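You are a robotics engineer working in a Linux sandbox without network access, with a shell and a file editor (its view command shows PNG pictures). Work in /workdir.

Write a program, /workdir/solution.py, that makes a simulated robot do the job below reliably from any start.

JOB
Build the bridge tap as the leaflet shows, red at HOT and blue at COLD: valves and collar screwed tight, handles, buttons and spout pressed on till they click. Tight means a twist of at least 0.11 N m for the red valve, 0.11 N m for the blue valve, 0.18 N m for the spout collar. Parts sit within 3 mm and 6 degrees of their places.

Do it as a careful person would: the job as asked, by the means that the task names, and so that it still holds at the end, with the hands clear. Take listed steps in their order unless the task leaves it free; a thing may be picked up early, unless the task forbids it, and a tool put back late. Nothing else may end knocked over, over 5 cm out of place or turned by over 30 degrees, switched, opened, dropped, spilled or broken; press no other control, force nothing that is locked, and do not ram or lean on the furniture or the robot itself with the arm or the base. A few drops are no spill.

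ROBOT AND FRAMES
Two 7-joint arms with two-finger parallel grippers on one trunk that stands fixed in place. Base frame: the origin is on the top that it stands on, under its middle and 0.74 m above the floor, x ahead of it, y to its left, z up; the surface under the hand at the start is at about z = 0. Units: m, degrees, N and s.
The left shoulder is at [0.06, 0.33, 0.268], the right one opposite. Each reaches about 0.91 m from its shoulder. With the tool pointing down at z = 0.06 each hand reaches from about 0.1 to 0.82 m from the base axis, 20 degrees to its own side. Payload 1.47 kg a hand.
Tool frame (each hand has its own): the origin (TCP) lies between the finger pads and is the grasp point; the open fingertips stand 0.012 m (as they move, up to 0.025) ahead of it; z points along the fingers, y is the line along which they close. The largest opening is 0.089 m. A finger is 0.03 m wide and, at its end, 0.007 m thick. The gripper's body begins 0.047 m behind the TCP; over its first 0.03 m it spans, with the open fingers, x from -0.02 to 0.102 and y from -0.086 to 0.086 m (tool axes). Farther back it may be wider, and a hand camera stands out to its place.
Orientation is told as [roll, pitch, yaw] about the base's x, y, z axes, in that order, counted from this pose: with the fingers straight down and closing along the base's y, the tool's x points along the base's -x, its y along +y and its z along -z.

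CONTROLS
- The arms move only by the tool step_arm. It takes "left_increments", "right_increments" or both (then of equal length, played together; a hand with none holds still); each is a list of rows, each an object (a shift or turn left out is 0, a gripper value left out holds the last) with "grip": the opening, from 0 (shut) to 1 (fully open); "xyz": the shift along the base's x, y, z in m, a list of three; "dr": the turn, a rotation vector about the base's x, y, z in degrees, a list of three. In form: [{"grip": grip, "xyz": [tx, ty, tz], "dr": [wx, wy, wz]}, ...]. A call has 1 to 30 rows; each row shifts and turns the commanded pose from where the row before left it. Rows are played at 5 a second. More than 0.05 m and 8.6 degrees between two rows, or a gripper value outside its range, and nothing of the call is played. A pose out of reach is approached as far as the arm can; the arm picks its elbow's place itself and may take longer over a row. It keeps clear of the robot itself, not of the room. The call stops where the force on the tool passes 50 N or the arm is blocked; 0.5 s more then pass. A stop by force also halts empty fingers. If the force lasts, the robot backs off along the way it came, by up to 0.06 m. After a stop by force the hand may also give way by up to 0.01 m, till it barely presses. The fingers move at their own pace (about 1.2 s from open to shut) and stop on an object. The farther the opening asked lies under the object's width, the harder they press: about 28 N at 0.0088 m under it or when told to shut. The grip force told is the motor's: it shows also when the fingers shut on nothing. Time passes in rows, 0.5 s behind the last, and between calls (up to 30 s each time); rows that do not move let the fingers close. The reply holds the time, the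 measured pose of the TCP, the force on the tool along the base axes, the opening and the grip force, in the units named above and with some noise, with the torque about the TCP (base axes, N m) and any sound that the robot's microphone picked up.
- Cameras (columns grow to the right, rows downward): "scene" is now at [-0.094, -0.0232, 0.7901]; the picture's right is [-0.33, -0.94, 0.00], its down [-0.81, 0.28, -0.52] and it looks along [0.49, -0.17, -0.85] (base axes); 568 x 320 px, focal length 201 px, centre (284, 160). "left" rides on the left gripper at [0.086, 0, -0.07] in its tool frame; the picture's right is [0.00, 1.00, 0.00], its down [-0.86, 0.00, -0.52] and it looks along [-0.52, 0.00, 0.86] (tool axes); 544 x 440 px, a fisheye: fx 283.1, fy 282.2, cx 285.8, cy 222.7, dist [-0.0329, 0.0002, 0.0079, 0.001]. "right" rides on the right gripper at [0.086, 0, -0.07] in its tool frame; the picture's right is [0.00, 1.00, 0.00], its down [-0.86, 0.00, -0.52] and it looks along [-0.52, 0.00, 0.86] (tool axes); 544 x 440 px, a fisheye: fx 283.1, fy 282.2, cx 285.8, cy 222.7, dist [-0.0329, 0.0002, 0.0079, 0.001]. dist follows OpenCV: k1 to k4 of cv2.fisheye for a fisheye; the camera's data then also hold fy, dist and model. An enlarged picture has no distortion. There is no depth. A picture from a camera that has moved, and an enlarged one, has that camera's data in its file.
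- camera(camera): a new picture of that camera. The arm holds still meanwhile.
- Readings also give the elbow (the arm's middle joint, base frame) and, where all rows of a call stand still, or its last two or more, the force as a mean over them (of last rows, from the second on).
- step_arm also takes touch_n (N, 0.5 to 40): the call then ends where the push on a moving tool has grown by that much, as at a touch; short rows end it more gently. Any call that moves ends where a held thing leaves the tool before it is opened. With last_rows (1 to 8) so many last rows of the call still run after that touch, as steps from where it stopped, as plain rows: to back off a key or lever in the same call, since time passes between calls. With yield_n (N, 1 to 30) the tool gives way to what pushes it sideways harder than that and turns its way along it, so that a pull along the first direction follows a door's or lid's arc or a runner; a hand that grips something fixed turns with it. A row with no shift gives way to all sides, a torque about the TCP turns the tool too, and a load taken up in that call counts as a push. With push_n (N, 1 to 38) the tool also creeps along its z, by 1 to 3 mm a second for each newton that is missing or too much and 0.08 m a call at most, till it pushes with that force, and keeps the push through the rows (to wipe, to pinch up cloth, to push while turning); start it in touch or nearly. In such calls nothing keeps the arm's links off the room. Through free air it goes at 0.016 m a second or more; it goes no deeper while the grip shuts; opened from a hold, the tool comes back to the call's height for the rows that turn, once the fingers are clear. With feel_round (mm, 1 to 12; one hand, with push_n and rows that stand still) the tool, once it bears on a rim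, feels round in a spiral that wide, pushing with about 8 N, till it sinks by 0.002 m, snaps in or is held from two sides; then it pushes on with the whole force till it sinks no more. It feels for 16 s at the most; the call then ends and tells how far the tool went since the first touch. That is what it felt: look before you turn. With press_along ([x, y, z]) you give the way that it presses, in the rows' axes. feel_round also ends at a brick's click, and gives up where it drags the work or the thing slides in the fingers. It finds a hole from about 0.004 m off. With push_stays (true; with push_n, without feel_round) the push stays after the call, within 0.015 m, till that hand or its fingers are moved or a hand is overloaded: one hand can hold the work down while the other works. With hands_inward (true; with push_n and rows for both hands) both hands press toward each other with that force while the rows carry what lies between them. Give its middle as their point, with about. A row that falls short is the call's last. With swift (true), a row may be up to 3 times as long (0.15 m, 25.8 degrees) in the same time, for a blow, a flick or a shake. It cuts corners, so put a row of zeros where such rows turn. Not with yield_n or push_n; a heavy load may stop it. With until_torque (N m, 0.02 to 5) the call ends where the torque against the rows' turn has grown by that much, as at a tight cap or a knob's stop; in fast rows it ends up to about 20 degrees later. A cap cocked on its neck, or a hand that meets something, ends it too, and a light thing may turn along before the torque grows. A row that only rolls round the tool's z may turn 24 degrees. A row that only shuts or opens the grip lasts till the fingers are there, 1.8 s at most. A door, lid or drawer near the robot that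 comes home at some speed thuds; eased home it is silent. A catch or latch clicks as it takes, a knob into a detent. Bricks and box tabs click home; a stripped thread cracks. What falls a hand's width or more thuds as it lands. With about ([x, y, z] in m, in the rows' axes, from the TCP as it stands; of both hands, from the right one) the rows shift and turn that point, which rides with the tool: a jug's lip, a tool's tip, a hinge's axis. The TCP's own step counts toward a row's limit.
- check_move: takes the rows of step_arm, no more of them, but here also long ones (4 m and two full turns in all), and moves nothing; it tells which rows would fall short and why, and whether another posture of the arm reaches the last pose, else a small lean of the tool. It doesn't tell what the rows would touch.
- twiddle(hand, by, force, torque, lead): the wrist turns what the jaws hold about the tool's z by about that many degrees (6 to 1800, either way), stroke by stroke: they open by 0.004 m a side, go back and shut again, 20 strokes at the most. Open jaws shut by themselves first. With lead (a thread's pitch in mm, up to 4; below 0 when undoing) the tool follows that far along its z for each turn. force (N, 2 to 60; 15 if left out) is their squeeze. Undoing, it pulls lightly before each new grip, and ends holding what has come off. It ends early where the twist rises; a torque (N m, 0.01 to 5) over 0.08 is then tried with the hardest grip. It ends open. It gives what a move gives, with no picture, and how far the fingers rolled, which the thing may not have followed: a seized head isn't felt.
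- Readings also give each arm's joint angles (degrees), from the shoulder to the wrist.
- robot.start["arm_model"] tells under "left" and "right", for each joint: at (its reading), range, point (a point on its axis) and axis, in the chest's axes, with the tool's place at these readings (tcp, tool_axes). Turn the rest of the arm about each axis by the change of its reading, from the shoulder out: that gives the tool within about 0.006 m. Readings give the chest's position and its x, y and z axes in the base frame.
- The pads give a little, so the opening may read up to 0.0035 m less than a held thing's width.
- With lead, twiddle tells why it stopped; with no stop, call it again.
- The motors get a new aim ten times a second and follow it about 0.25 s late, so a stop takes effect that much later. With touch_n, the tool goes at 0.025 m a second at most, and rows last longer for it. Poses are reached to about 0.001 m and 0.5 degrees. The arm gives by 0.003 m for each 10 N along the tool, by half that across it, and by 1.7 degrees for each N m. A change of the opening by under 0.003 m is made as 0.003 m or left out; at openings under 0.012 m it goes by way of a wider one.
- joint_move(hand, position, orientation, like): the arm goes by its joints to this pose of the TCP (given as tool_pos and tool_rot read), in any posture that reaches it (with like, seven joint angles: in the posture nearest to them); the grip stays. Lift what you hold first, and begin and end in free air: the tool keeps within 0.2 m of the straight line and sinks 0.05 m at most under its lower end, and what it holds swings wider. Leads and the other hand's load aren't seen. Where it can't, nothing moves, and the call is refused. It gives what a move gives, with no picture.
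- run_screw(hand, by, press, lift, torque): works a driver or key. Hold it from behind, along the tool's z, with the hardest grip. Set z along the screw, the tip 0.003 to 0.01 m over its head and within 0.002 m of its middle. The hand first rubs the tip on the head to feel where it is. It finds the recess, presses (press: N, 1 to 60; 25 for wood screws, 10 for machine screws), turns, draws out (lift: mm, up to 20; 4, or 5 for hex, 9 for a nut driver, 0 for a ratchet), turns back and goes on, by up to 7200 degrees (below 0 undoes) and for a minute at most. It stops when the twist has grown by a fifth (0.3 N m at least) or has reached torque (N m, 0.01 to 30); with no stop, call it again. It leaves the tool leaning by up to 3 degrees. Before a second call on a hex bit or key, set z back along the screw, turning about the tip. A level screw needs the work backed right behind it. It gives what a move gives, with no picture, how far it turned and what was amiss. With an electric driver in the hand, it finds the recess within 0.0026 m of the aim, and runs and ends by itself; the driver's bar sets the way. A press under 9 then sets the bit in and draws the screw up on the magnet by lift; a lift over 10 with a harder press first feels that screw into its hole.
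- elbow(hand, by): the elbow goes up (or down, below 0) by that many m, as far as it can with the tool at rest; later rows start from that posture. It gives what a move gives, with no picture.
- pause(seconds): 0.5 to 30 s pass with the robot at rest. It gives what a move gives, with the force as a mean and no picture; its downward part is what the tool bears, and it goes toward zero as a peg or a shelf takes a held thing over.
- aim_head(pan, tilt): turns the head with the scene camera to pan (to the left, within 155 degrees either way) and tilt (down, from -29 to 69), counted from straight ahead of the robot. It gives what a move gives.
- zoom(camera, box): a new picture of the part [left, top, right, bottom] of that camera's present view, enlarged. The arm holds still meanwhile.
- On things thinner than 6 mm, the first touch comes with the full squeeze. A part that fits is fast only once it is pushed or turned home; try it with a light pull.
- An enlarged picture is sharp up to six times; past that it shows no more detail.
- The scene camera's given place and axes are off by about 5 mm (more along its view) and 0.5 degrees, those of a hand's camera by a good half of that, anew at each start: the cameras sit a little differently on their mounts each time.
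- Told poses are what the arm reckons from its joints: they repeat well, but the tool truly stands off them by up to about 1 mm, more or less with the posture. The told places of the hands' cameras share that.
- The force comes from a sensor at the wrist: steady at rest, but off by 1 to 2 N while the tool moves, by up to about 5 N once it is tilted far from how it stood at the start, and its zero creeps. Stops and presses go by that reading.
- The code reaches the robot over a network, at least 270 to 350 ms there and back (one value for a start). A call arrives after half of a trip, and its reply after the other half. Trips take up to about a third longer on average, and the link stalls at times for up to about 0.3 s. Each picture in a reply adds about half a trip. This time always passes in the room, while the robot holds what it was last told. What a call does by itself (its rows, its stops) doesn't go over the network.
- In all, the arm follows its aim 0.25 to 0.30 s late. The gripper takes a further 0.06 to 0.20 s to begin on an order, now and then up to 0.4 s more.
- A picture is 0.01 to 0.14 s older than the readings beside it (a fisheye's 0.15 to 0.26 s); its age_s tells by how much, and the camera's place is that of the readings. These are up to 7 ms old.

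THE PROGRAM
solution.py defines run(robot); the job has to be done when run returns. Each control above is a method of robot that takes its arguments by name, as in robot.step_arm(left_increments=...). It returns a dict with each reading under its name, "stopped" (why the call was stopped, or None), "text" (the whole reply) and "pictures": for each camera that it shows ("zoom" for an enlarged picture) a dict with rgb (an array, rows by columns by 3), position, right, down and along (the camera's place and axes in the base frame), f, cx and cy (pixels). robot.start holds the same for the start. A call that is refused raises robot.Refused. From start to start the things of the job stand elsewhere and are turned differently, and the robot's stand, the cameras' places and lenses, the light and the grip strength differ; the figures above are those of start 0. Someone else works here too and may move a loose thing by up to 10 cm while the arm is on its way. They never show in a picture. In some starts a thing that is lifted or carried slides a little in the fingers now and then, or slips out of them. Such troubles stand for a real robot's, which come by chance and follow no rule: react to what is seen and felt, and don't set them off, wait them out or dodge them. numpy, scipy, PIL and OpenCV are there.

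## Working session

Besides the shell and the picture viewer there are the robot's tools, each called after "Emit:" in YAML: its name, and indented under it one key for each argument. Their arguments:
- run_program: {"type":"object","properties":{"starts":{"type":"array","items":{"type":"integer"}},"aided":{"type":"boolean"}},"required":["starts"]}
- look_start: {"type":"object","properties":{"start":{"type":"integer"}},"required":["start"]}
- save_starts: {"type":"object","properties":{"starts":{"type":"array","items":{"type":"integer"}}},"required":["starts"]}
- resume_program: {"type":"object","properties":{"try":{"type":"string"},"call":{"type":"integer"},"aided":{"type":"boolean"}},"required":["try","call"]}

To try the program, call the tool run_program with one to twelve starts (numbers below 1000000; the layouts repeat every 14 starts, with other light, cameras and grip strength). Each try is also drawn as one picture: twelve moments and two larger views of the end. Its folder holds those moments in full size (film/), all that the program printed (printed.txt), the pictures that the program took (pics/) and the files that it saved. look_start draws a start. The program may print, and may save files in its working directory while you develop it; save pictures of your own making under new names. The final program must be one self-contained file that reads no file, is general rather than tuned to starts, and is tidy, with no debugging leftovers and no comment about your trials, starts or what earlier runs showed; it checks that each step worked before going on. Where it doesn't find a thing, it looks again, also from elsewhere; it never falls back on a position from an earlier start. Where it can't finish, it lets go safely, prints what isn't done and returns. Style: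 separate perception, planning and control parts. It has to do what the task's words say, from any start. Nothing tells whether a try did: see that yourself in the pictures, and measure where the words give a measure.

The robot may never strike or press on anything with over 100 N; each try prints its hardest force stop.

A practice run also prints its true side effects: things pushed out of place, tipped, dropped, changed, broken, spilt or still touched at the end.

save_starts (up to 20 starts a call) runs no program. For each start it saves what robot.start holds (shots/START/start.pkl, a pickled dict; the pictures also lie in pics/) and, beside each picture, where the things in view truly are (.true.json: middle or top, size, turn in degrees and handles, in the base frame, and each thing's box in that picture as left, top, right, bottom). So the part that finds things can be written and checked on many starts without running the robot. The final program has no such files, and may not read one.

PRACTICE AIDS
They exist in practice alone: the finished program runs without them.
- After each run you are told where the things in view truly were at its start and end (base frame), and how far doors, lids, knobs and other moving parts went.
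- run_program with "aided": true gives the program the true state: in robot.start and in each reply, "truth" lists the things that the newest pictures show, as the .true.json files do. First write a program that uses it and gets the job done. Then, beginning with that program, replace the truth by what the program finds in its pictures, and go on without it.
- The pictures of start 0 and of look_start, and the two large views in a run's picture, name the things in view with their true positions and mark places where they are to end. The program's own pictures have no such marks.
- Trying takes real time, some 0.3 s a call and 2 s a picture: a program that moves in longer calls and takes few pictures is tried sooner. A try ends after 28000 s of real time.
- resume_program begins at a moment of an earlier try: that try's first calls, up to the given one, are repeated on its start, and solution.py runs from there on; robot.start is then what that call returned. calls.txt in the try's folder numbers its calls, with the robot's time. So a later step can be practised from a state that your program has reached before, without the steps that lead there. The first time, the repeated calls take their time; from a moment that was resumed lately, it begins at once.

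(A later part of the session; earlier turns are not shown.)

```bash
cd /workdir && ls && wc -l src/*.py && cat mk.sh
```

```text
P_cam.pkl
P_tool.pkl
c1.py
c2.py
c3.py
c4.py
c5.py
calib.py
carve.py
carve2.py
dev.py
ds.py
ed.py
exp
fix.pkl
lay.py
m.png
m1.png
m2.png
mk.sh
mock.py
mont.py
mounts.pkl
o1.txt
o2.txt
ov.py
p.out
p.prof
pics
r1.pkl
r2.pkl
runs
shots
solution.py
src
src_ctx3
start0
t1.py
t10.py
t11.py
t12.py
t13.py
t14.py
t2.py
t3.py
t4.py
t5.py
t6.py
t7.py
t8.py
t9.py
   279 src/a_head.py
   220 src/b_parts.py
    50 src/b_room.py
   271 src/c_vision.py
    37 src/d_table.py
   252 src/d_zfind.py
   177 src/d_zworld.py
   180 src/e_arm.py
   119 src/f_plan.py
   167 src/g_grasp.py
    50 src/g_look.py
   203 src/h_control.py
   131 src/i_crew.py
   317 src/j_job.py
  2453 total
#!/bin/bash
cd /workdir; cat src/*.py "$@" > solution.py; python3 -m pyflakes solution.py 2>/dev/null | grep -v "redefinition of unused '_'"; python3 -c "compile(open('solution.py').read(),'s','exec')"
```

```bash
cd /workdir && cat src/a_head.py src/b_parts.py src/b_room.py
```

```text
"""Builds the bridge tap: valves, shrouds, handles, buttons, bush, collar, spout.

The file has five parts: geometry, perception, planning, control and the job.
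Lengths are in metres unless a name says otherwise; poses are 4 x 4 matrices.
"""
import contextlib
import functools
import itertools
import warnings
from dataclasses import dataclass

import cv2
import numpy as np
from scipy.spatial import ConvexHull
from scipy.spatial.distance import cdist
from scipy.spatial.transform import Rotation

MM = 0.001
UP = np.array([0.0, 0.0, 1.0])
TOOL_DOWN = np.diag([-1.0, 1.0, -1.0])
HANDS = ("left", "right")
COLOURS = ("table", "copper", "wood", "brass", "red", "blue", "white", "paper", "dark")


class Trouble(Exception):
    """A step did not work; the text says why."""


class Refusal(Trouble):
    """The robot would not do a move."""


# ======================================================================
# GEOMETRY
# ======================================================================

def unit(v):
    v = np.asarray(v, float)
    return v / np.maximum(np.linalg.norm(v, axis=-1, keepdims=True), 1e-12)


def pose(position=(0, 0, 0), axes=None):
    T = np.eye(4)
    T[:3, 3] = position
    if axes is not None:
        T[:3, :3] = axes
    return T


def spin(axis, degrees):
    """The rotation matrix of a turn about an axis."""
    return Rotation.from_rotvec(unit(axis) * np.radians(degrees)).as_matrix()


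def turned(axis, degrees):
    return pose(axes=spin(axis, degrees))


def inverse(T):
    return pose(-T[:3, :3].T @ T[:3, 3], T[:3, :3].T)


def apply(T, points):
    """Points carried by one pose, or by each of many."""
    if T.ndim == 3:
        return points @ T[:, :3, :3].transpose(0, 2, 1) + T[:, None, :3, 3]
    return np.asarray(points, float) @ T[:3, :3].T + T[:3, 3]


def shifted(T, shift):
    return pose(T[:3, 3] + shift, T[:3, :3])


def raised(T, height):
    return shifted(T, UP * height)


def nudged(T, step):
    """T shifted by step[:3] and turned about its own origin by the rotation vector step[3:]; or by many steps."""
    moved = np.tile(T, step.shape[:-1] + (1, 1))
    moved[..., :3, :3] = Rotation.from_rotvec(step[..., 3:]).as_matrix() @ T[:3, :3]
    moved[..., :3, 3] += step[..., :3]
    return moved


def difference(goal, T):
    """The step with which nudged takes T to goal."""
    turn = Rotation.from_matrix(goal[:3, :3] @ T[:3, :3].T).as_rotvec()
    return np.r_[goal[:3, 3] - T[:3, 3], turn]


def axes_from(z, x):
    """Right-handed axes with this z and with x as near to the given one as can be."""
    z = unit(z)
    y = unit(np.cross(z, x))
    return np.column_stack([np.cross(y, z), y, z])


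def level(degrees):
    """The level direction with this compass angle."""
    return np.array([np.cos(np.radians(degrees)), np.sin(np.radians(degrees)), 0.0])


def heading(v):
    return np.degrees(np.arctan2(v[1], v[0]))


def angle(a, b):
    return np.degrees(np.arccos(np.clip(unit(a) @ unit(b), -1, 1)))


def wrap(degrees, period=360.0):
    return (degrees + period / 2) % period - period / 2


def apart(a, b):
    """The level distance between two points."""
    return float(np.hypot(a[0] - b[0], a[1] - b[1]))


class Lathe:
    """A body turned about z. Profiles are (radius, height) pairs in mm, from the foot up.

    A smooth one runs on into its neighbours and has no rims.
    """

    def __init__(self, outer, bore=None, sides=48, place=None, colour="copper", smooth=False):
        self.outer = np.array(outer, float) * MM
        solid = [(0, outer[0][1]), (0, outer[-1][1])]
        self.bore = np.array(bore or solid, float) * MM
        self.sides, self.colour, self.smooth = sides, colour, smooth
        self.place = np.eye(4) if place is None else place

    def rings(self, profile):
        a = np.arange(self.sides) * 2 * np.pi / self.sides
        return np.array([np.c_[r * np.cos(a), r * np.sin(a), np.full(self.sides, z)] for r, z in profile])

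    def edges(self):
        """Both ends of each edge and the normals of the two faces that meet there."""
        profile = np.vstack([self.outer, self.bore[::-1]])
        rings = self.rings(profile)
        above, beside = np.roll(rings, -1, 0), np.roll(rings, -1, 1)
        faces = unit(np.cross(np.roll(above, -1, 1) - rings, above - beside))
        round_ = profile[:, 0] > 0
        steep = (np.abs(np.roll(profile[:, 1], -1) - profile[:, 1]) > 1e-5) & round_
        hoops = [a[round_ & (not self.smooth)].reshape(-1, 3) for a in (rings, beside, faces, np.roll(faces, 1, 0))]
        seams = [a[steep].reshape(-1, 3) for a in (rings, above, faces, np.roll(faces, 1, 1))]
        return [np.vstack(pair) for pair in zip(hoops, seams)]

    def holds(self, p, skin):
        r = np.hypot(p[..., 0], p[..., 1])
        z = p[..., 2]
        inner = np.interp(z, self.bore[:, 1], self.bore[:, 0])
        return ((z > self.outer[0, 1] + skin) & (z < self.outer[-1, 1] - skin)
                & (r < np.interp(z, self.outer[:, 1], self.outer[:, 0]) - skin)
                & ((r > inner + skin) | (inner == 0)))

    def hides(self, points, eye):
        """Which points this piece hides from an eye; all in the piece's own frame."""
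        low, high = self.outer[[0, -1], 1]
        rays, towards = unit(eye - points), UP * (low + high) / 2 - points
        nearest = (towards * rays).sum(1)
        inside = self.outer[:, 0].max() ** 2 + (high - low) ** 2 / 4 - (towards ** 2).sum(1) + nearest ** 2
        half = np.sqrt(np.maximum(inside, 0))
        first, last = np.maximum(nearest - half, 0.0005), np.minimum(nearest + half, np.linalg.norm(eye - points, axis=1))
        met = last > first
        depth = first[met, None] + (last - first)[met, None] * np.linspace(0, 1, 28) ** 1.5
        met[met] = self.holds(points[met, None] + rays[met, None] * depth[..., None], 0.0003).any(1)
        return met

    def lumps(self):
        """Point sets whose convex hulls make up the body."""
        rings = self.rings(self.outer)[:, ::max(1, self.sides // 24)]
        return [rings[i:i + 2].reshape(-1, 3) for i in range(len(rings) - 1)]

    def block(self):
        """The pose, half sizes and corner radius of a rounded box around the body."""
        low, high = self.outer[[0, -1], 1]
        return self.place @ pose(UP * (low + high) / 2), (0, 0, (high - low) / 2), self.outer[:, 0].max()


class Prism:
    """A convex outline (anticlockwise, mm) drawn out along z between two heights."""

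    def __init__(self, outline, low, high, place=None, colour="wood"):
        self.outline = np.array(outline, float) * MM
        self.low, self.high = min(low, high) * MM, max(low, high) * MM
        side = unit(np.roll(self.outline, -1, 0) - self.outline)
        self.normals = np.c_[side[:, 1], -side[:, 0], np.zeros(len(side))]
        self.faces = np.vstack([self.normals, UP, -UP])
        self.bounds = np.r_[(self.outline * self.normals[:, :2]).sum(1), self.high, -self.low]
        self.place = np.eye(4) if place is None else place
        self.colour = colour

    def ring(self, z):
        return np.c_[self.outline, np.full(len(self.outline), z)]

    def edges(self):
        foot, top, up = self.ring(self.low), self.ring(self.high), np.tile(UP, (len(self.outline), 1))
        return [np.vstack(column) for column in zip(
            (foot, np.roll(foot, -1, 0), self.normals, -up), (top, np.roll(top, -1, 0), self.normals, up),
            (foot, top, self.normals, np.roll(self.normals, 1, 0)))]

    def holds(self, p, skin):
        return (p @ self.faces.T < self.bounds - skin).all(-1)

    def hides(self, points, eye):
        rate = (eye - points) @ self.faces.T + 1e-12
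        share = (self.bounds - 0.0003 - points @ self.faces.T) / rate
        return np.where(rate < 0, share, 0).max(1, initial=0) < np.where(rate > 0, share, 1).min(1, initial=1)

    def lumps(self):
        return [np.vstack([self.ring(self.low), self.ring(self.high)])]

    def block(self):
        low, high = np.r_[self.outline.min(0), self.low], np.r_[self.outline.max(0), self.high]
        return self.place @ pose((low + high) / 2), (high - low) / 2, 0.0


def rectangle(x0, x1, y0, y1, corner=0.0):
    """The outline of a rectangle, with rounded corners if a radius is given."""
    centres = ((x1 - corner, y1 - corner), (x0 + corner, y1 - corner),
               (x0 + corner, y0 + corner), (x1 - corner, y0 + corner))
    return [(x, y) + corner * level(90 * k + a)[:2]
            for k, (x, y) in enumerate(centres) for a in ((0, 30, 60, 90) if corner else (0,))]


class Shape:
    """A rigid thing made of pieces, with sample points along all of its edges."""

    def __init__(self, pieces, spacing=0.0015):
        self.pieces = pieces
        rows = []
        for piece in pieces:
            start, end, left, right = piece.edges()
            count = np.maximum(1, (np.linalg.norm(end - start, axis=1) / spacing + 0.13).astype(int))
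            edge = np.repeat(np.arange(len(count)), count)
            along = np.concatenate([(np.arange(n) + 0.5) / n for n in count])[:, None]
            axes = piece.place[:3, :3].T
            rows.append((apply(piece.place, start[edge] * (1 - along) + end[edge] * along),
                         unit(end - start)[edge] @ axes, left[edge] @ axes, right[edge] @ axes))
        self.points, self.tangents, self.left, self.right = (np.concatenate(column) for column in zip(*rows))
        self.sharp = (self.left * self.right).sum(1) < np.cos(np.radians(38))
        self.lumps = [(apply(p.place, lump), p.colour) for p in pieces for lump in p.lumps()]
        self.colours = sorted({piece.colour for piece in pieces})
        self.blocks = [piece.block() for piece in pieces]
        self.cloud = np.vstack([lump for lump, _ in self.lumps])
        self.middle = (self.cloud.min(0) + self.cloud.max(0)) / 2
        self.radius = np.linalg.norm(self.cloud - self.middle, axis=1).max()

    def skin(self):
        """Points spread over the surface, their normals and colours, and the area that each stands for."""
        hulls = [(ConvexHull(lump, qhull_options="QJ"), colour) for lump, colour in self.lumps]
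        corners = np.vstack([hull.points[hull.simplices] for hull, _ in hulls])
        normals = np.vstack([hull.equations[:, :3] for hull, _ in hulls])
        colours = np.concatenate([np.full(len(hull.simplices), COLOURS.index(c)) for hull, c in hulls])
        areas = np.linalg.norm(np.cross(corners[:, 1] - corners[:, 0], corners[:, 2] - corners[:, 0]), axis=1) / 2
        face = np.searchsorted(np.cumsum(areas), (np.arange(8000) + 0.5) / 8000 * areas.sum())
        points = np.einsum("nk,nki->ni", np.random.default_rng(0).dirichlet((1, 1, 1), len(face)), corners[face])
        true = np.flatnonzero(self.holds(points - 0.0005 * normals[face], 0)
                              & ~self.holds(points + 0.0005 * normals[face], 0))
        kept = true[np.linspace(0, len(true) - 1, 840).astype(int)]
        return points[kept], normals[face[kept]], colours[face[kept]], areas.sum() * len(true) / 8000 / len(kept)

    def holds(self, points, skin):
        """Which points are inside by more than skin."""
        return np.any([piece.holds(apply(inverse(piece.place), points), skin) for piece in self.pieces], axis=0)

    def hides(self, points, eye):
        """Which points this shape hides from an eye; all in the shape's own frame."""
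        hidden = np.zeros(len(points), bool)
        near = np.linalg.norm(np.cross(self.middle - points, unit(eye - points)), axis=1) < self.radius
        for piece in self.pieces if near.any() else ():
            into, rest = inverse(piece.place), near & ~hidden
            hidden[rest] = piece.hides(apply(into, points[rest]), apply(into, eye))
        return hidden


def fingertip(gap):
    """How far the fingertips stand ahead of the TCP at an opening."""
    return float(np.sqrt(0.055 ** 2 - (gap / 2 - 0.009) ** 2) - 0.0302)


@functools.lru_cache(maxsize=64)
def fingers_shape(gap):
    """The ends of both fingers at an opening, in the tool frame."""
    half, tip, flat = gap / 2 / MM, fingertip(gap) / MM, turned((1, 0, 0), 90)
    layers = ((rectangle(-14.73, 14.73, tip - 38.5, tip - 1.15, 2.8), 0, 2),
              (rectangle(-16.1, 16.1, tip - 40, tip, 3.9), 2, 6.9),
              (rectangle(-8, 8, tip - 38, tip - 11.5), 6.9, 13.9))
    return Shape([Prism(face, side * (half + inner), side * (half + outer), flat, "dark")
                  for side in (-1, 1) for face, inner, outer in layers], 0.001)


def valve_shape(colour):
    return Shape([Lathe([(7.6, 0), (8.9, 1.4), (8.9, 20)], colour=colour),
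                  Lathe([(13.88, 20), (13.88, 30.3)], sides=6, colour="brass"),
                  Lathe([(9.4, 30.3), (9.4, 42)], colour=colour),
                  Lathe([(4, 42), (4, 65), (3, 66)], sides=24, colour="brass")])


def handle_shape():
    ball = [(5.65 * np.cos(a), 24.2 + 5.65 * np.sin(a)) for a in np.radians([-35, -10, 10, 30, 50, 70, 89])]
    arms = [Lathe([(3.6, 9), (3.6, 20)] + ball, sides=24,
                  place=turned(UP, 90 * k) @ pose((0, 0, 0.012), spin((0, 1, 0), 90))) for k in range(4)]
    return Shape([Lathe([(10, 0), (10, 22)], [(0, 0), (0, 16), (6.3, 16), (6.3, 20.75), (7.6, 22)])] + arms)


def button_shape(colour):
    return Shape([Lathe([(5.5, 0), (5.5, 5.6)], colour=colour),
                  Lathe([(9.5, 5.6), (9.5, 13.6), (8.2, 15.5)], colour=colour)])


def shroud_shape():
    return Shape([Lathe([(19.6, 0), (19.6, 3), (18.5, 5.5), (18.5, 20.8), (16.9, 26), (14, 29.5), (9, 31)],
                        [(4.7, 0), (4.7, 31)])])


def bush_shape():
    return Shape([Lathe([(12.6, 0), (12.6, 15.5), (15, 15.5), (15, 25)], [(9.3, 0), (9.3, 23.8), (10.5, 25)],
                        colour="white")])


def collar_shape():
    return Shape([Lathe([(20.9, 0), (20.9, 25.3)], [(16.5, 0), (16.5, 19.5), (9.55, 19.5), (9.55, 23.6), (11.2, 25.3)])])


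def tube(points, radius):
    """A bent pipe along points given in mm."""
    points = np.array(points, float)
    return [Lathe([(radius, 0), (radius, np.linalg.norm(b - a))], sides=24, smooth=True,
                  place=pose(a * MM, axes_from(b - a, (0, 1, 0)))) for a, b in zip(points, points[1:])]


def spout_shape():
    bow = [(50 - 50 * np.cos(a), 0, 105.5 + 50 * np.sin(a)) for a in np.radians(np.arange(0, 181, 15))]
    return Shape([Lathe([(6.8, 0), (8.7, 2.6), (8.7, 30)], colour="brass"), Lathe([(13.4, 30), (13.4, 34), (11, 46)])]
                 + tube([(0, 0, 46)] + bow + [(100, 0, 92.5)], 10.95)
                 + [Lathe([(11.8, 78.5), (11.8, 92.5)], place=pose((0.1, 0, 0)))], 0.002)


def tap_shape():
    pieces = [Prism(rectangle(-50, 50, -145, 145), 0, 29.5),
              Lathe([(19, 83.7), (19, 117.4)], [(0, 83.7), (0, 100), (13, 100), (13, 117.4)]),
              Lathe([(16, 117.4), (16, 129.6)], [(13, 117.4), (13, 128.7), (14.4, 129.6)], colour="brass")]
    for side in (-1, 1):
        foot = pose((0, side * 0.09, 0))
        pieces += [Lathe([(26, 29.5), (26, 31.5), (12.8, 40.5), (12.8, 83.5)], place=foot),
                   Lathe([(20, 83.5), (20, 115)], [(0, 83.5), (0, 92), (9.55, 92), (9.55, 113.25), (11.15, 115)],
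                         place=foot),
                   Prism(rectangle(-48, -30, -21, 21), 29.4, 29.6, foot, "paper"),
                   Lathe([(10, 18), (10, 72)], sides=24, place=pose((0, 0, 0.094), spin((1, 0, 0), 90 * side)))]
    return Shape(pieces, 0.002)


def leaflet_shape():
    front = pose((-0.0965, 0, 0), spin((0, 1, 0), 29.7))
    return Shape([Prism(rectangle(0, 2, -210, 210), 0, 304, front, "paper"),
                  Prism(rectangle(-95, 97, -210, 210), 0, 2, colour="paper")], 0.005)


def mast_shape():
    """The robot's own camera mast, in the base frame."""
    lean = pose((-0.005, 0, 0.115), spin((0, 1, 0), -9.8))
    return Shape([Lathe([(54, 0), (54, 70)], colour="dark"), Lathe([(33, 70), (33, 95)], colour="dark"),
                  Prism(rectangle(-118, 71, -33, 33), 93, 119, colour="dark"),
                  Lathe([(23, 0), (23, 600)], place=lean, colour="dark"),
                  Lathe([(80, 590), (80, 740)], place=lean, colour="dark")], 0.02)


def stretch(*corners):
    """Points 1 mm apart along a line through corners given as (x, z) in mm."""
    corners = np.array([(x, 0, z) for x, z in corners], float)
    return np.vstack([np.linspace(a, b, round(np.linalg.norm(b - a)), endpoint=False)
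                      for a, b in zip(corners, corners[1:])] + [corners[-1]]) * MM


@dataclass(frozen=True, eq=False)
class Hold:
    """Where the fingers may take a part.

    The pads close on a line and must cover so many of its points; their opening is then between
    least and width. They close along the y of one of the frames, or square to the part's axis if there are none.
    """
    least: float
    width: float
    line: np.ndarray
    cover: int
    frames: tuple = ()


def about_axis(*turns):
    return tuple(spin(UP, turn) for turn in turns)


@dataclass(eq=False)
class Kind:
    """A sort of thing.

    period is the turn about its axis after which it looks the same (0 if it is round), rests are
    the pairs of tilt (about y) and roll (about its axis) in which it is set out, and falls those
    in which it may lie after a fall. bed is the block that it may stand in; a block's hole is
    where the foot of such a part is.
    """
    name: str
    shape: Shape
    period: float
    holds: tuple = ()
    rests: tuple = ((0, 0),)
    falls: tuple = ()
    count: int = 1
    bed: object = None
    hole: tuple = None


@dataclass(eq=False)
class Thing:
    """A thing at a pose; trust tells how well it was seen there, and is above 1 if beyond doubt."""
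    kind: Kind
    place: np.ndarray
    trust: float = 0.0

    @property
    def screen(self):
        return self.kind.shape, self.place

    @property
    def middle(self):
        return apply(self.place, self.kind.shape.middle)


@dataclass(eq=False)
class Seat:
    """Where a part goes on the tap: side is 1 at HOT, -1 at COLD and 0 between them.

    The heights are those of the part's foot when it is just clear of its seat, when it rests
    loosely in it and when it is home. A screwed part has a pitch and the twist that makes it tight.
    """
    kind: Kind
    side: int
    mouth: float
    rest: float
    home: float
    clicks: bool = False
    pitch: float = 0.0
    tight: float = 0.0

    @property
    def name(self):
        return self.kind.name + ("", " at HOT", " at COLD")[self.side]


MAST = mast_shape()
TAP = Kind("tap", tap_shape(), 180)
LEAFLET = Kind("leaflet", leaflet_shape(), 360)
VALVE_BLOCK = Kind("valve block", Shape([Prism(rectangle(-55, 55, -25, 25), 0, 20)], 0.003), 180,
                   hole=(0.028, 0, 0.008))
SPOUT_BLOCK = Kind("spout block", Shape([Prism(rectangle(-60, 60, -35, 35), 0, 40)], 0.003), 180,
                   hole=(0.031, 0, 0.01))
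BY_HEXAGON = Hold(0.024, 0.0278, stretch((0, 20.5), (0, 29.5)), 6, about_axis(*range(0, 360, 15)))
BY_THREAD = Hold(0.0178, 0.0178, stretch((0, 2), (0, 19)), 6)
BY_ENDS = Hold(0.064, 0.067, np.outer((0, 0.066), UP), 2,
               tuple(spin(UP, 30 + turn) @ spin((1, 0, 0), 90 + skew + flip)
                     for turn in (0, 60, 120) for skew in (0, -7, 7, -14, 14, -21, 21) for flip in (0, 180)))
BY_HEAD = Hold(0.019, 0.019, stretch((0, 6.5), (0, 13.5)), 4)
BY_BALLS = Hold(0.044, 0.0455, stretch((0, 11), (0, 13)), 3, about_axis(45, 135, 225, 315))
BY_PIPE = Hold(0.022, 0.022, stretch((0, 45), (0, 110), (3.8, 129), (14.6, 145.4), (31, 156)), 20,
               about_axis(0, 90, 180, 270))
RED_VALVE, BLUE_VALVE = (Kind(f"{colour} valve", valve_shape(colour), 60, (BY_HEXAGON, BY_ENDS, BY_THREAD),
                              rests=((0, 0), (90, 30)), bed=VALVE_BLOCK) for colour in ("red", "blue"))
RED_BUTTON, BLUE_BUTTON = (Kind(f"{colour} index button", button_shape(colour), 0, (BY_HEAD,),
                                falls=((90, 0), (180, 0))) for colour in ("red", "blue"))
SHROUD = Kind("valve shroud", shroud_shape(), 0, (Hold(0.037, 0.0375, stretch((0, 7), (0, 21)), 9),),
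              falls=((93, 0), (180, 0)), count=2)
HANDLE = Kind("cross handle", handle_shape(), 90, (BY_BALLS,), falls=((180, 0),), count=2)
BUSH = Kind("nylon bush", bush_shape(), 0, (Hold(0.03, 0.03, stretch((0, 16), (0, 25)), 6),),
            falls=((81, 0), (180, 0)))
COLLAR = Kind("spout collar", collar_shape(), 0, (Hold(0.0412, 0.0418, stretch((0, 1), (0, 25)), 12),),
              falls=((90, 0), (180, 0)))
SPOUT = Kind("swan neck spout", spout_shape(), 360, (BY_PIPE,), falls=((90, 90), (90, -90)), bed=SPOUT_BLOCK)
BLOCKS = (SPOUT_BLOCK, VALVE_BLOCK)
PARTS = (SPOUT, RED_VALVE, BLUE_VALVE, HANDLE, COLLAR, SHROUD, BUSH, RED_BUTTON, BLUE_BUTTON)
PILLAR_SPACING = 0.09

# The steps of the leaflet, in its order.
SEATS = (Seat(RED_VALVE, 1, 0.115, 0.101, 0.095, pitch=0.002, tight=0.11),
         Seat(BLUE_VALVE, -1, 0.115, 0.101, 0.095, pitch=0.002, tight=0.11),
         Seat(SHROUD, 1, 0.161, 0.115, 0.115),
         Seat(SHROUD, -1, 0.161, 0.115, 0.115),
         Seat(HANDLE, 1, 0.161, 0.151, 0.1498, clicks=True),
         Seat(HANDLE, -1, 0.161, 0.151, 0.1498, clicks=True),
         Seat(RED_BUTTON, 1, 0.172, 0.1682, 0.167, clicks=True),
         Seat(BLUE_BUTTON, -1, 0.172, 0.1682, 0.167, clicks=True),
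         Seat(BUSH, 0, 0.1296, 0.114, 0.114),
         Seat(COLLAR, 0, 0.139, 0.1245, 0.12, pitch=0.0015, tight=0.18),
         Seat(SPOUT, 0, 0.1453, 0.1165, 0.1155, clicks=True))


class Obstacles:
    """Rounded boxes to keep clear of."""

    def __init__(self, blocks):
        places, halves, corners = (np.array(column) for column in zip(*blocks))
        self.centres, self.axes, self.halves, self.corners = places[:, :3, 3], places[:, :3, :3], halves, corners
        self.radii = np.linalg.norm(halves, axis=1) + corners

    def clearance(self, spheres, far=0.04):
        """How far each sphere is from the nearest box; far at the most."""
        flat = spheres.reshape(-1, 4)
        low, high = (flat[:, :3] - flat[:, 3:]).min(0, initial=9), (flat[:, :3] + flat[:, 3:]).max(0, initial=-9)
        near = np.flatnonzero(np.linalg.norm(np.clip(self.centres, low, high) - self.centres, axis=1) < self.radii + far)
        i, k = np.nonzero(cdist(flat[:, :3], self.centres[near]) < flat[:, 3:] + self.radii[near] + far)
        k = near[k]
        q = np.abs(np.einsum("ni,nij->nj", flat[i, :3] - self.centres[k], self.axes[k])) - self.halves[k]
        side = np.hypot(*np.maximum(q[:, :2], 0).T) + np.minimum(q[:, :2].max(1), 0) - self.corners[k]
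        gap = np.hypot(np.maximum(side, 0), np.maximum(q[:, 2], 0)) + np.minimum(np.maximum(side, q[:, 2]), 0)
        least = np.full(len(flat), far)
        np.minimum.at(least, i, gap - flat[i, 3])
        return least.reshape(spheres.shape[:-1])


class Table:
    """The table top: x runs towards the wall behind it."""

    def __init__(self, place, depth, width):
        self.place, self.half = place, np.array([depth, width]) / 2

    def inside(self, points):
        """How far points are within the table's edges."""
        return (self.half - np.abs(apply(inverse(self.place), points)[..., :2])).min(-1)

    def cells(self, spacing):
        """Points spread evenly over the top."""
        x, y = (np.arange(spacing - half, half - spacing / 2, spacing) for half in self.half)
        return apply(self.place, np.stack(np.meshgrid(x, y, [0.0]), -1).reshape(-1, 3))

    def blocks(self):
        """The top itself, the wall behind it and whatever stands at its ends."""
        x, y = self.half
        return [(self.place @ pose(centre), half, 0.0) for centre, half in (
            ((0, 0, -0.5), (2, 2, 0.5)), ((x + 0.48, 0, 1), (0.5, 2, 1)),
            ((0, y + 0.55, 0), (2, 0.5, 0.2)), ((0, -y - 0.55, 0), (2, 0.5, 0.2)))]


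def blocks_of(things):
    return [(thing.place @ place, half, corner) for thing in things for place, half, corner in thing.kind.shape.blocks]
```

```bash
cd /workdir && cat src/c_vision.py src/d_table.py
```

```text
# ======================================================================
# PERCEPTION
# ======================================================================

# Each colour as a stretch between two pairs of colour ratios, counted from the table's, and its width.
HUES = {"table": ((0, 0), (0.1, 0.07), 0.08), "copper": ((0.12, -0.03), (0.72, 0.19), 0.075),
        "wood": ((0.22, 0.11), (0.42, 0.2), 0.065), "brass": ((0.15, 0.13), (0.4, 0.36), 0.12),
        "red": ((0.75, 0), (1.7, 0.13), 0.17), "blue": ((-0.15, -0.24), (-0.8, -0.52), 0.17),
        "white": ((0.02, -0.08), (0.16, 0), 0.08), "paper": ((0.1, -0.04), (0.24, 0.06), 0.075)}


class View:
    """A picture without distortion, with its camera's pose (x right, y down, z along).

    body holds spheres that covered the robot when it was taken, screens the shapes and poses
    of the fingers in front of the camera, and ground the tone that the table has for this camera.
    """

    def __init__(self, picture, camera, body=np.zeros((0, 4)), screens=(), ground=None):
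        self.rgb, self.camera, self.body, self.screens = picture["rgb"], camera, body, tuple(screens)
        self.f, self.centre = picture["f"], np.array([picture["cx"], picture["cy"]]) - 0.5
        self.size, self.ground, self.slopes = np.array(self.rgb.shape[1::-1]), ground, {}

    @property
    def eye(self):
        return self.camera[:3, 3]

    def tones(self):
        """Brightness and two colour ratios, on a log scale so that shade matters little."""
        log = cv2.GaussianBlur(np.log(self.rgb.astype(np.float32) + 24), (0, 0), 0.8)
        r, g, b = np.moveaxis(log, 2, 0)
        return np.dstack([(r + g + b) / 3 * 0.6, (r - g) * 1.3, (g - b) * 0.7]).astype(np.float32)

    def likeness(self):
        """For each pixel and each of the colours, how much it looks like it: 0 to 1."""
        light, ratios = self.tones[..., 0] - self.ground[0], self.tones[..., 1:] - self.ground[1:]
        maps = {"dark": np.clip(-(light + 0.45) / 0.15, 0, 1)}
        for colour, (start, end, width) in HUES.items():
            off, run = ratios - np.float32(start), np.float32(end) - np.float32(start)
            off -= np.clip(off @ run / (run @ run), 0, 1)[..., None] * run
            maps[colour] = 1 / (1 + ((off[..., 0] ** 2 + off[..., 1] ** 2) / width ** 2) ** 2)
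        around = cv2.medianBlur(np.uint8(np.clip(light * 100 + 128, 0, 255)), 2 * min(int(0.035 * self.f / self.eye[2]), 120) + 1)
        bright = np.clip((light - (around.astype(np.float32) - 128) / 100 - 0.03) / 0.07, 0, 1)
        maps["table"] = np.maximum(maps["table"] * (1 - 0.8 * bright), 0.5 * maps["dark"])
        for metal in ("copper", "brass"):
            maps[metal] = np.maximum(maps[metal], 0.9 * bright * maps["white"])
        maps["paper"] = np.maximum(maps["paper"], 0.6 * (1 - maps["table"]))
        maps["white"] = np.maximum(maps["white"] * (0.6 + 0.4 * bright) * (1 - maps["dark"]), 0.9 * maps["table"])
        return np.dstack([maps[colour] for colour in COLOURS]).astype(np.float32)

    def slope(self, blur):
        """The change of the tones along columns and rows over a distance of so many pixels."""
        blur = float(max(1, round(blur)))
        if blur not in self.slopes:
            soft = cv2.GaussianBlur(self.tones, (0, 0), blur)
            self.slopes[blur] = np.stack(np.gradient(soft, axis=(1, 0)), 2) * 2.5 * blur
        return self.slopes[blur]

    def blind(self):
        """Where the robot's arms and its mast are in the picture."""
        pixels = np.stack(np.meshgrid(*(np.arange(1.5, n, 4) for n in self.size)), -1)
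        mask = blocked(self.eye, self.rays(pixels), self.body + (0, 0, 0, 0.003)).astype(np.uint8)
        mask = cv2.resize(mask, tuple(self.size), interpolation=cv2.INTER_NEAREST)
        return silhouette(self, MAST, np.eye(4), mask) > 0

    def sees(self, pixels):
        """Which pixels are in the picture and not on the robot."""
        return self.shows(pixels) & ~self.read(self.blind, pixels)

    def commonest_tone(self, pixels):
        tones = self.read(self.tones, pixels[::1 + len(pixels) // 1000])
        alike = cdist(tones * (0.1, 1, 1), tones * (0.1, 1, 1)) < 0.05
        return np.median(tones[alike[alike.sum(1).argmax()]], axis=0)

    def project(self, points):
        p = (np.asarray(points) - self.eye) @ self.camera[:3, :3]
        return self.centre + self.f * p[..., :2] / np.maximum(p[..., 2:], 0.005)

    def rays(self, pixels):
        xy = (np.asarray(pixels, float) - self.centre) / self.f
        return unit(np.concatenate([xy, np.ones_like(xy[..., :1])], -1) @ self.camera[:3, :3].T)

    def on_level(self, pixels, z):
        """Where these pixels lie if they are at this height."""
        rays = self.rays(pixels)
        return self.eye + rays * (z - self.eye[2]) / np.minimum(rays[..., 2:], -1e-3)

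    def shows(self, pixels):
        column, row = pixels[..., 0], pixels[..., 1]
        return (column > 2) & (row > 2) & (column < self.size[0] - 3) & (row < self.size[1] - 3)

    def scale(self, point):
        """Pixels for each metre at this point."""
        return self.f / max((point - self.eye) @ self.camera[:3, 2], 0.02)

    def read(self, image, pixels):
        """The values of an image at the nearest pixels."""
        whole = np.clip(pixels + 0.5, 0, self.size - 1).astype(int)
        return image[whole[..., 1], whole[..., 0]]

    def sample(self, image, pixels):
        """The values of an image between pixels."""
        pixels = pixels.astype(np.float32)
        return cv2.remap(image, pixels[..., 0], pixels[..., 1], cv2.INTER_LINEAR,
                         borderMode=cv2.BORDER_REPLICATE)


def blocked(eye, rays, spheres):
    """Which rays from an eye pass through one of the spheres."""
    towards = spheres[:, :3] - eye
    distance = np.linalg.norm(towards, axis=1)
    outside = distance > spheres[:, 3] + 0.012
    cones = np.sqrt(1 - (spheres[outside, 3] / distance[outside]) ** 2)
    return (rays @ unit(towards[outside]).T > cones).any(-1)


def stitched(views):
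    """One view made of several that were taken from one place, with their exposures evened out."""
    first = views[0]
    corners = np.vstack([first.project(view.eye + view.rays([(3, 3), view.size - 4])) for view in views])
    low = np.sort(corners, 0)[len(corners) // 4 - 1]
    size = tuple((np.sort(corners, 0)[-len(corners) // 4] - low).astype(int))
    whole, filled = np.zeros(size[::-1] + (3,), np.float32), np.zeros(size[::-1], bool)
    for view in views:
        ratio = first.f / view.f
        warp = np.c_[np.eye(2) * ratio, first.centre - low - ratio * view.centre]
        part = cv2.warpAffine(view.rgb.astype(np.float32) + 1, warp, size, borderValue=(np.nan,) * 3)
        here = np.isfinite(part).all(2)
        if (here & filled).any():
            part *= np.median(whole[here & filled] / part[here & filled], axis=0)
        whole[here & ~filled] = part[here & ~filled]
        filled |= here
    cx, cy = first.centre - low + 0.5
    return View({"rgb": whole, "f": first.f, "cx": cx, "cy": cy}, first.camera, first.body, first.screens, first.ground)


def silhouette(view, shape, T, canvas=None, colour=None):
    """Marks the pixels that a shape covers, or its pieces of one colour."""
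    canvas = np.zeros(view.rgb.shape[:2], np.uint8) if canvas is None else canvas
    for lump in (apply(T, lump) for lump, its in shape.lumps if colour in (None, its)):
        depth = (lump - view.eye) @ view.camera[:3, 2] - 0.01
        ahead = depth > 0
        if not ahead.any() or np.linalg.norm(lump.mean(0) - view.eye) < np.ptp(lump, axis=0).min() / 2:
            continue
        share = (depth[ahead, None] / (depth[ahead, None] - depth[~ahead]))[..., None]
        cuts = lump[ahead, None] * (1 - share) + lump[~ahead] * share
        corners = view.project(np.vstack([lump[ahead], cuts.reshape(-1, 3)]))
        cv2.fillConvexPoly(canvas, cv2.convexHull((corners * 8).astype(np.int32)), 1, shift=3)
    return canvas


def unhidden(view, points, screens):
    """Which points the view shows, with neither the robot nor one of these shapes before them."""
    index = np.flatnonzero(view.sees(view.project(points)))
    for shape, place in (*screens, *view.screens):
        into = inverse(place)
        index = index[~shape.hides(apply(into, points[index]), apply(into, view.eye))]
    return index


class Trace:
    """The edges that a shape at a pose makes in a view, kept in a frame that can then be moved."""

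    def __init__(self, view, shape, T, screens=(), frame=None, most=300):
        sight = apply(inverse(T), view.eye) - shape.points
        left, right = (shape.left * sight).sum(1) > 0, (shape.right * sight).sum(1) > 0
        index = np.flatnonzero((left != right) | (shape.sharp & left))
        index = index[view.sees(view.project(apply(T, shape.points[index])))]
        index = index[::1 + len(index) // (2 * most)]
        index = index[unhidden(view, apply(T, shape.points[index]), ((shape, T), *screens))]
        local = np.eye(4) if frame is None else inverse(frame) @ T
        self.view, self.scale = view, view.scale(apply(T, shape.middle))
        self.points, self.tangents = apply(local, shape.points[index]), shape.tangents[index] @ local[:3, :3].T

    def __len__(self):
        return len(self.points)

    def keep(self, chosen):
        self.points, self.tangents = self.points[chosen], self.tangents[chosen]
        return self

    def pixels(self, T):
        return self.view.project(apply(T, self.points))

    def drawn(self, T):
        """The pixels of the edges and their normals there, for one pose of the frame or for many."""
        pixels = self.pixels(T)
        along = unit(self.view.project(apply(T, self.points + self.tangents * 1e-4)) - pixels)
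        return pixels, along[..., ::-1] * (-1, 1)

    def support(self, T, blur):
        """How well the picture's edges, blurred by a length, bear out each point: 0 to 1."""
        pixels, normals = self.drawn(T)
        slope = self.view.read(self.view.slope(blur * self.scale), pixels)
        across = (slope[..., 0, :] * normals[..., :1] + slope[..., 1, :] * normals[..., 1:]) ** 2
        along = (slope[..., 0, :] * normals[..., 1:] - slope[..., 1, :] * normals[..., :1]) ** 2
        return across.sum(-1) / (across.sum(-1) + 4 * along.sum(-1) + 0.01)

    def nearest_edges(self, T, reach):
        """For each point the offset (pixels) of the likeliest edge within reach, and its weight."""
        pixels, normals = self.drawn(T)
        offsets = np.arange(-np.ceil(reach) - 2, np.ceil(reach) + 3)
        line, along = pixels[:, None] + normals[:, None] * offsets[:, None], normals[:, None, ::-1] * (1, -1)
        tones = sum(self.view.sample(self.view.tones, line + along * s) for s in (-1.2, 0, 1.2)) / 3
        strength = np.linalg.norm(tones[:, 2:] - tones[:, :-2], axis=2)
        before, middle, after = strength[:, :-2], strength[:, 1:-1], strength[:, 2:]
        merit = np.where((middle >= before) & (middle > after), middle / (middle + 0.06), 0)
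        best = (merit * np.exp(-0.7 * (offsets[2:-2] / reach) ** 2)).argmax(1)
        a, b, c, merit = (values[np.arange(len(best)), best] for values in (before, middle, after, merit))
        fraction = np.clip(0.5 * (a - c) / np.minimum(a - 2 * b + c, -1e-9), -0.5, 0.5)
        return offsets[2:-2][best] + fraction, np.where(b > 0.018, merit, 0)


def best_supported(traces, poses, blur, penalties=0.0):
    """The one of many poses at which the traces lie best on edges."""
    batches = np.array_split(np.asarray(poses), 1 + len(poses) // 500)
    sums = [sum(trace.support(batch, blur).sum(1) for trace in traces) for batch in batches]
    return poses[(np.concatenate(sums) - penalties).argmax()]


def fit(traces, place, count, reaches):
    """Moves the traces' frame till they lie on edges; gives its pose and the share of points that do.

    place turns count numbers into a pose; each number is expected to stay within about 1.
    """
    traces, numbers, share = [trace for trace in traces if len(trace)], np.zeros(count), 0.0
    for reach in reaches if traces else ():
        T, rows = place(numbers), []
        moved = [place(numbers + step) for step in np.eye(count) * 0.01]
        for trace in traces:
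            span = max(2.0, reach * trace.scale)
            pixels, normals = trace.drawn(T)
            slopes = ((trace.pixels(np.array(moved)) - pixels) * normals).sum(2).T / 0.01
            rows.append((*trace.nearest_edges(T, span), slopes, np.full(len(trace), span / 3)))
        offsets, merits, J, spread = (np.concatenate(column) for column in zip(*rows))
        step = np.zeros(count)
        for _ in range(6):
            weights = merits / (1 + ((offsets - J @ step) / spread) ** 2) ** 2 / (4 * spread) ** 2
            step = np.linalg.solve(J.T * weights @ J + np.eye(count), J.T * weights @ offsets - numbers)
        numbers = numbers + step
        share = float(np.mean((np.abs(offsets - J @ step) < 1.5 * spread) & (merits > 0.3)))
    return place(numbers), share


def freed(T, shifts=(), turns=(), about=(0, 0, 0)):
    """A place function for fit: T may shift along vectors and turn by rotation vectors (degrees) about a point."""
    steps = np.array([np.r_[v, 0, 0, 0] for v in shifts] + [np.r_[0, 0, 0, np.radians(v)] for v in turns])
    pivot = pose(about)
    return (lambda numbers: nudged(T @ pivot, numbers @ steps) @ inverse(pivot)), len(steps)


def finger_trace(picture, mount, gap):
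    """The outline of the fingertips against what is behind them, in the tool frame."""
    view, shape = View(picture, mount), fingers_shape(gap)
    view.blind = np.zeros(view.rgb.shape[:2], bool)
    trace = Trace(view, shape, np.eye(4), most=600)
    pixels, normals = trace.drawn(np.eye(4))
    covered = view.read(silhouette(view, shape, np.eye(4)), pixels[:, None] + normals[:, None] * [[-2.5], [2.5]])
    return trace.keep((covered[:, 0] != covered[:, 1]) & (trace.points[:, 2] > fingertip(gap) - 0.024))


def true_mount(mount, shots):
    """Where a camera truly sits on its hand, from pictures of the fingers and their openings."""
    traces, axes = [finger_trace(picture, mount, gap) for picture, gap in shots], mount[:3, :3].T
    shifts = np.array(list(itertools.product(range(-8, 9), range(-8, 9), range(-18, 19, 2)))) * MM @ axes
    T = best_supported(traces, np.array([pose(shift) for shift in shifts]), 0.0006)
    T, share = fit(traces, *freed(T, axes * 0.004, axes * 0.25, mount[:3, 3]), (0.003, 0.002, 0.001, 0.0006, 0.0004))
    return inverse(T) @ mount, share
def longest_gain(values):
    """The first and last index of the run of values with the greatest sum."""
    sums = np.r_[0, np.cumsum(values)]
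    last = int((sums - np.minimum.accumulate(sums)).argmax())
    return int(sums[:last + 1].argmin()), max(last - 1, 0)


def find_table(view, feet):
    """The table top: the rectangle that has the colour seen around the robot's mast, and that its feet stand on."""
    axis = np.arange(-1.5, 1.5, 0.01)
    grid = np.stack(np.meshgrid(axis, axis, [0.0], indexing="ij"), -1)[:, :, 0]
    near = view.project(grid[np.hypot(grid[..., 0] - 0.15, grid[..., 1]) < 0.3])
    tone = view.commonest_tone(near[view.sees(near)])
    alike = np.linalg.norm((view.tones - tone) * (0.1, 1, 1), axis=2) < 0.085
    evidence = np.where(view.blind, 0, np.where(alike, 1, -0.7)).astype(np.float32)

    def best_at(yaw):
        pixels = view.project(grid @ spin(UP, yaw).T)
        cells = view.sample(evidence, pixels) * view.shows(pixels) - 0.02
        y0, y1 = 120, 180
        for _ in range(3):
            x0, x1 = longest_gain(cells[:, y0:y1 + 1].sum(1))
            y0, y1 = longest_gain(cells[x0:x1 + 1].sum(0))
        return cells[x0:x1 + 1, y0:y1 + 1].sum(), yaw, axis[[x0, y0]], axis[[x1, y1]]

    yaw = max((best_at(yaw) for yaw in range(-45, 45, 3)), key=lambda found: found[0])[1]
    _, yaw, low, high = max((best_at(yaw + d / 2) for d in range(-5, 6)), key=lambda found: found[0])
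    if (high - low).min() < 0.3:
        raise Trouble("the table was not found")
    feet = (feet @ spin(UP, yaw))[:, :2]
    low, high = np.minimum(low, feet.min(0) - 0.1), np.maximum(high, feet.max(0) + 0.1)
    centre, (depth, width) = spin(UP, yaw) @ np.r_[(low + high) / 2, 0], high - low + 0.01
    if depth > width:
        yaw, depth, width = yaw + 90, width, depth
    return Table(pose(centre, spin(UP, yaw if level(yaw) @ centre > 0 else yaw + 180)), depth, width)
```

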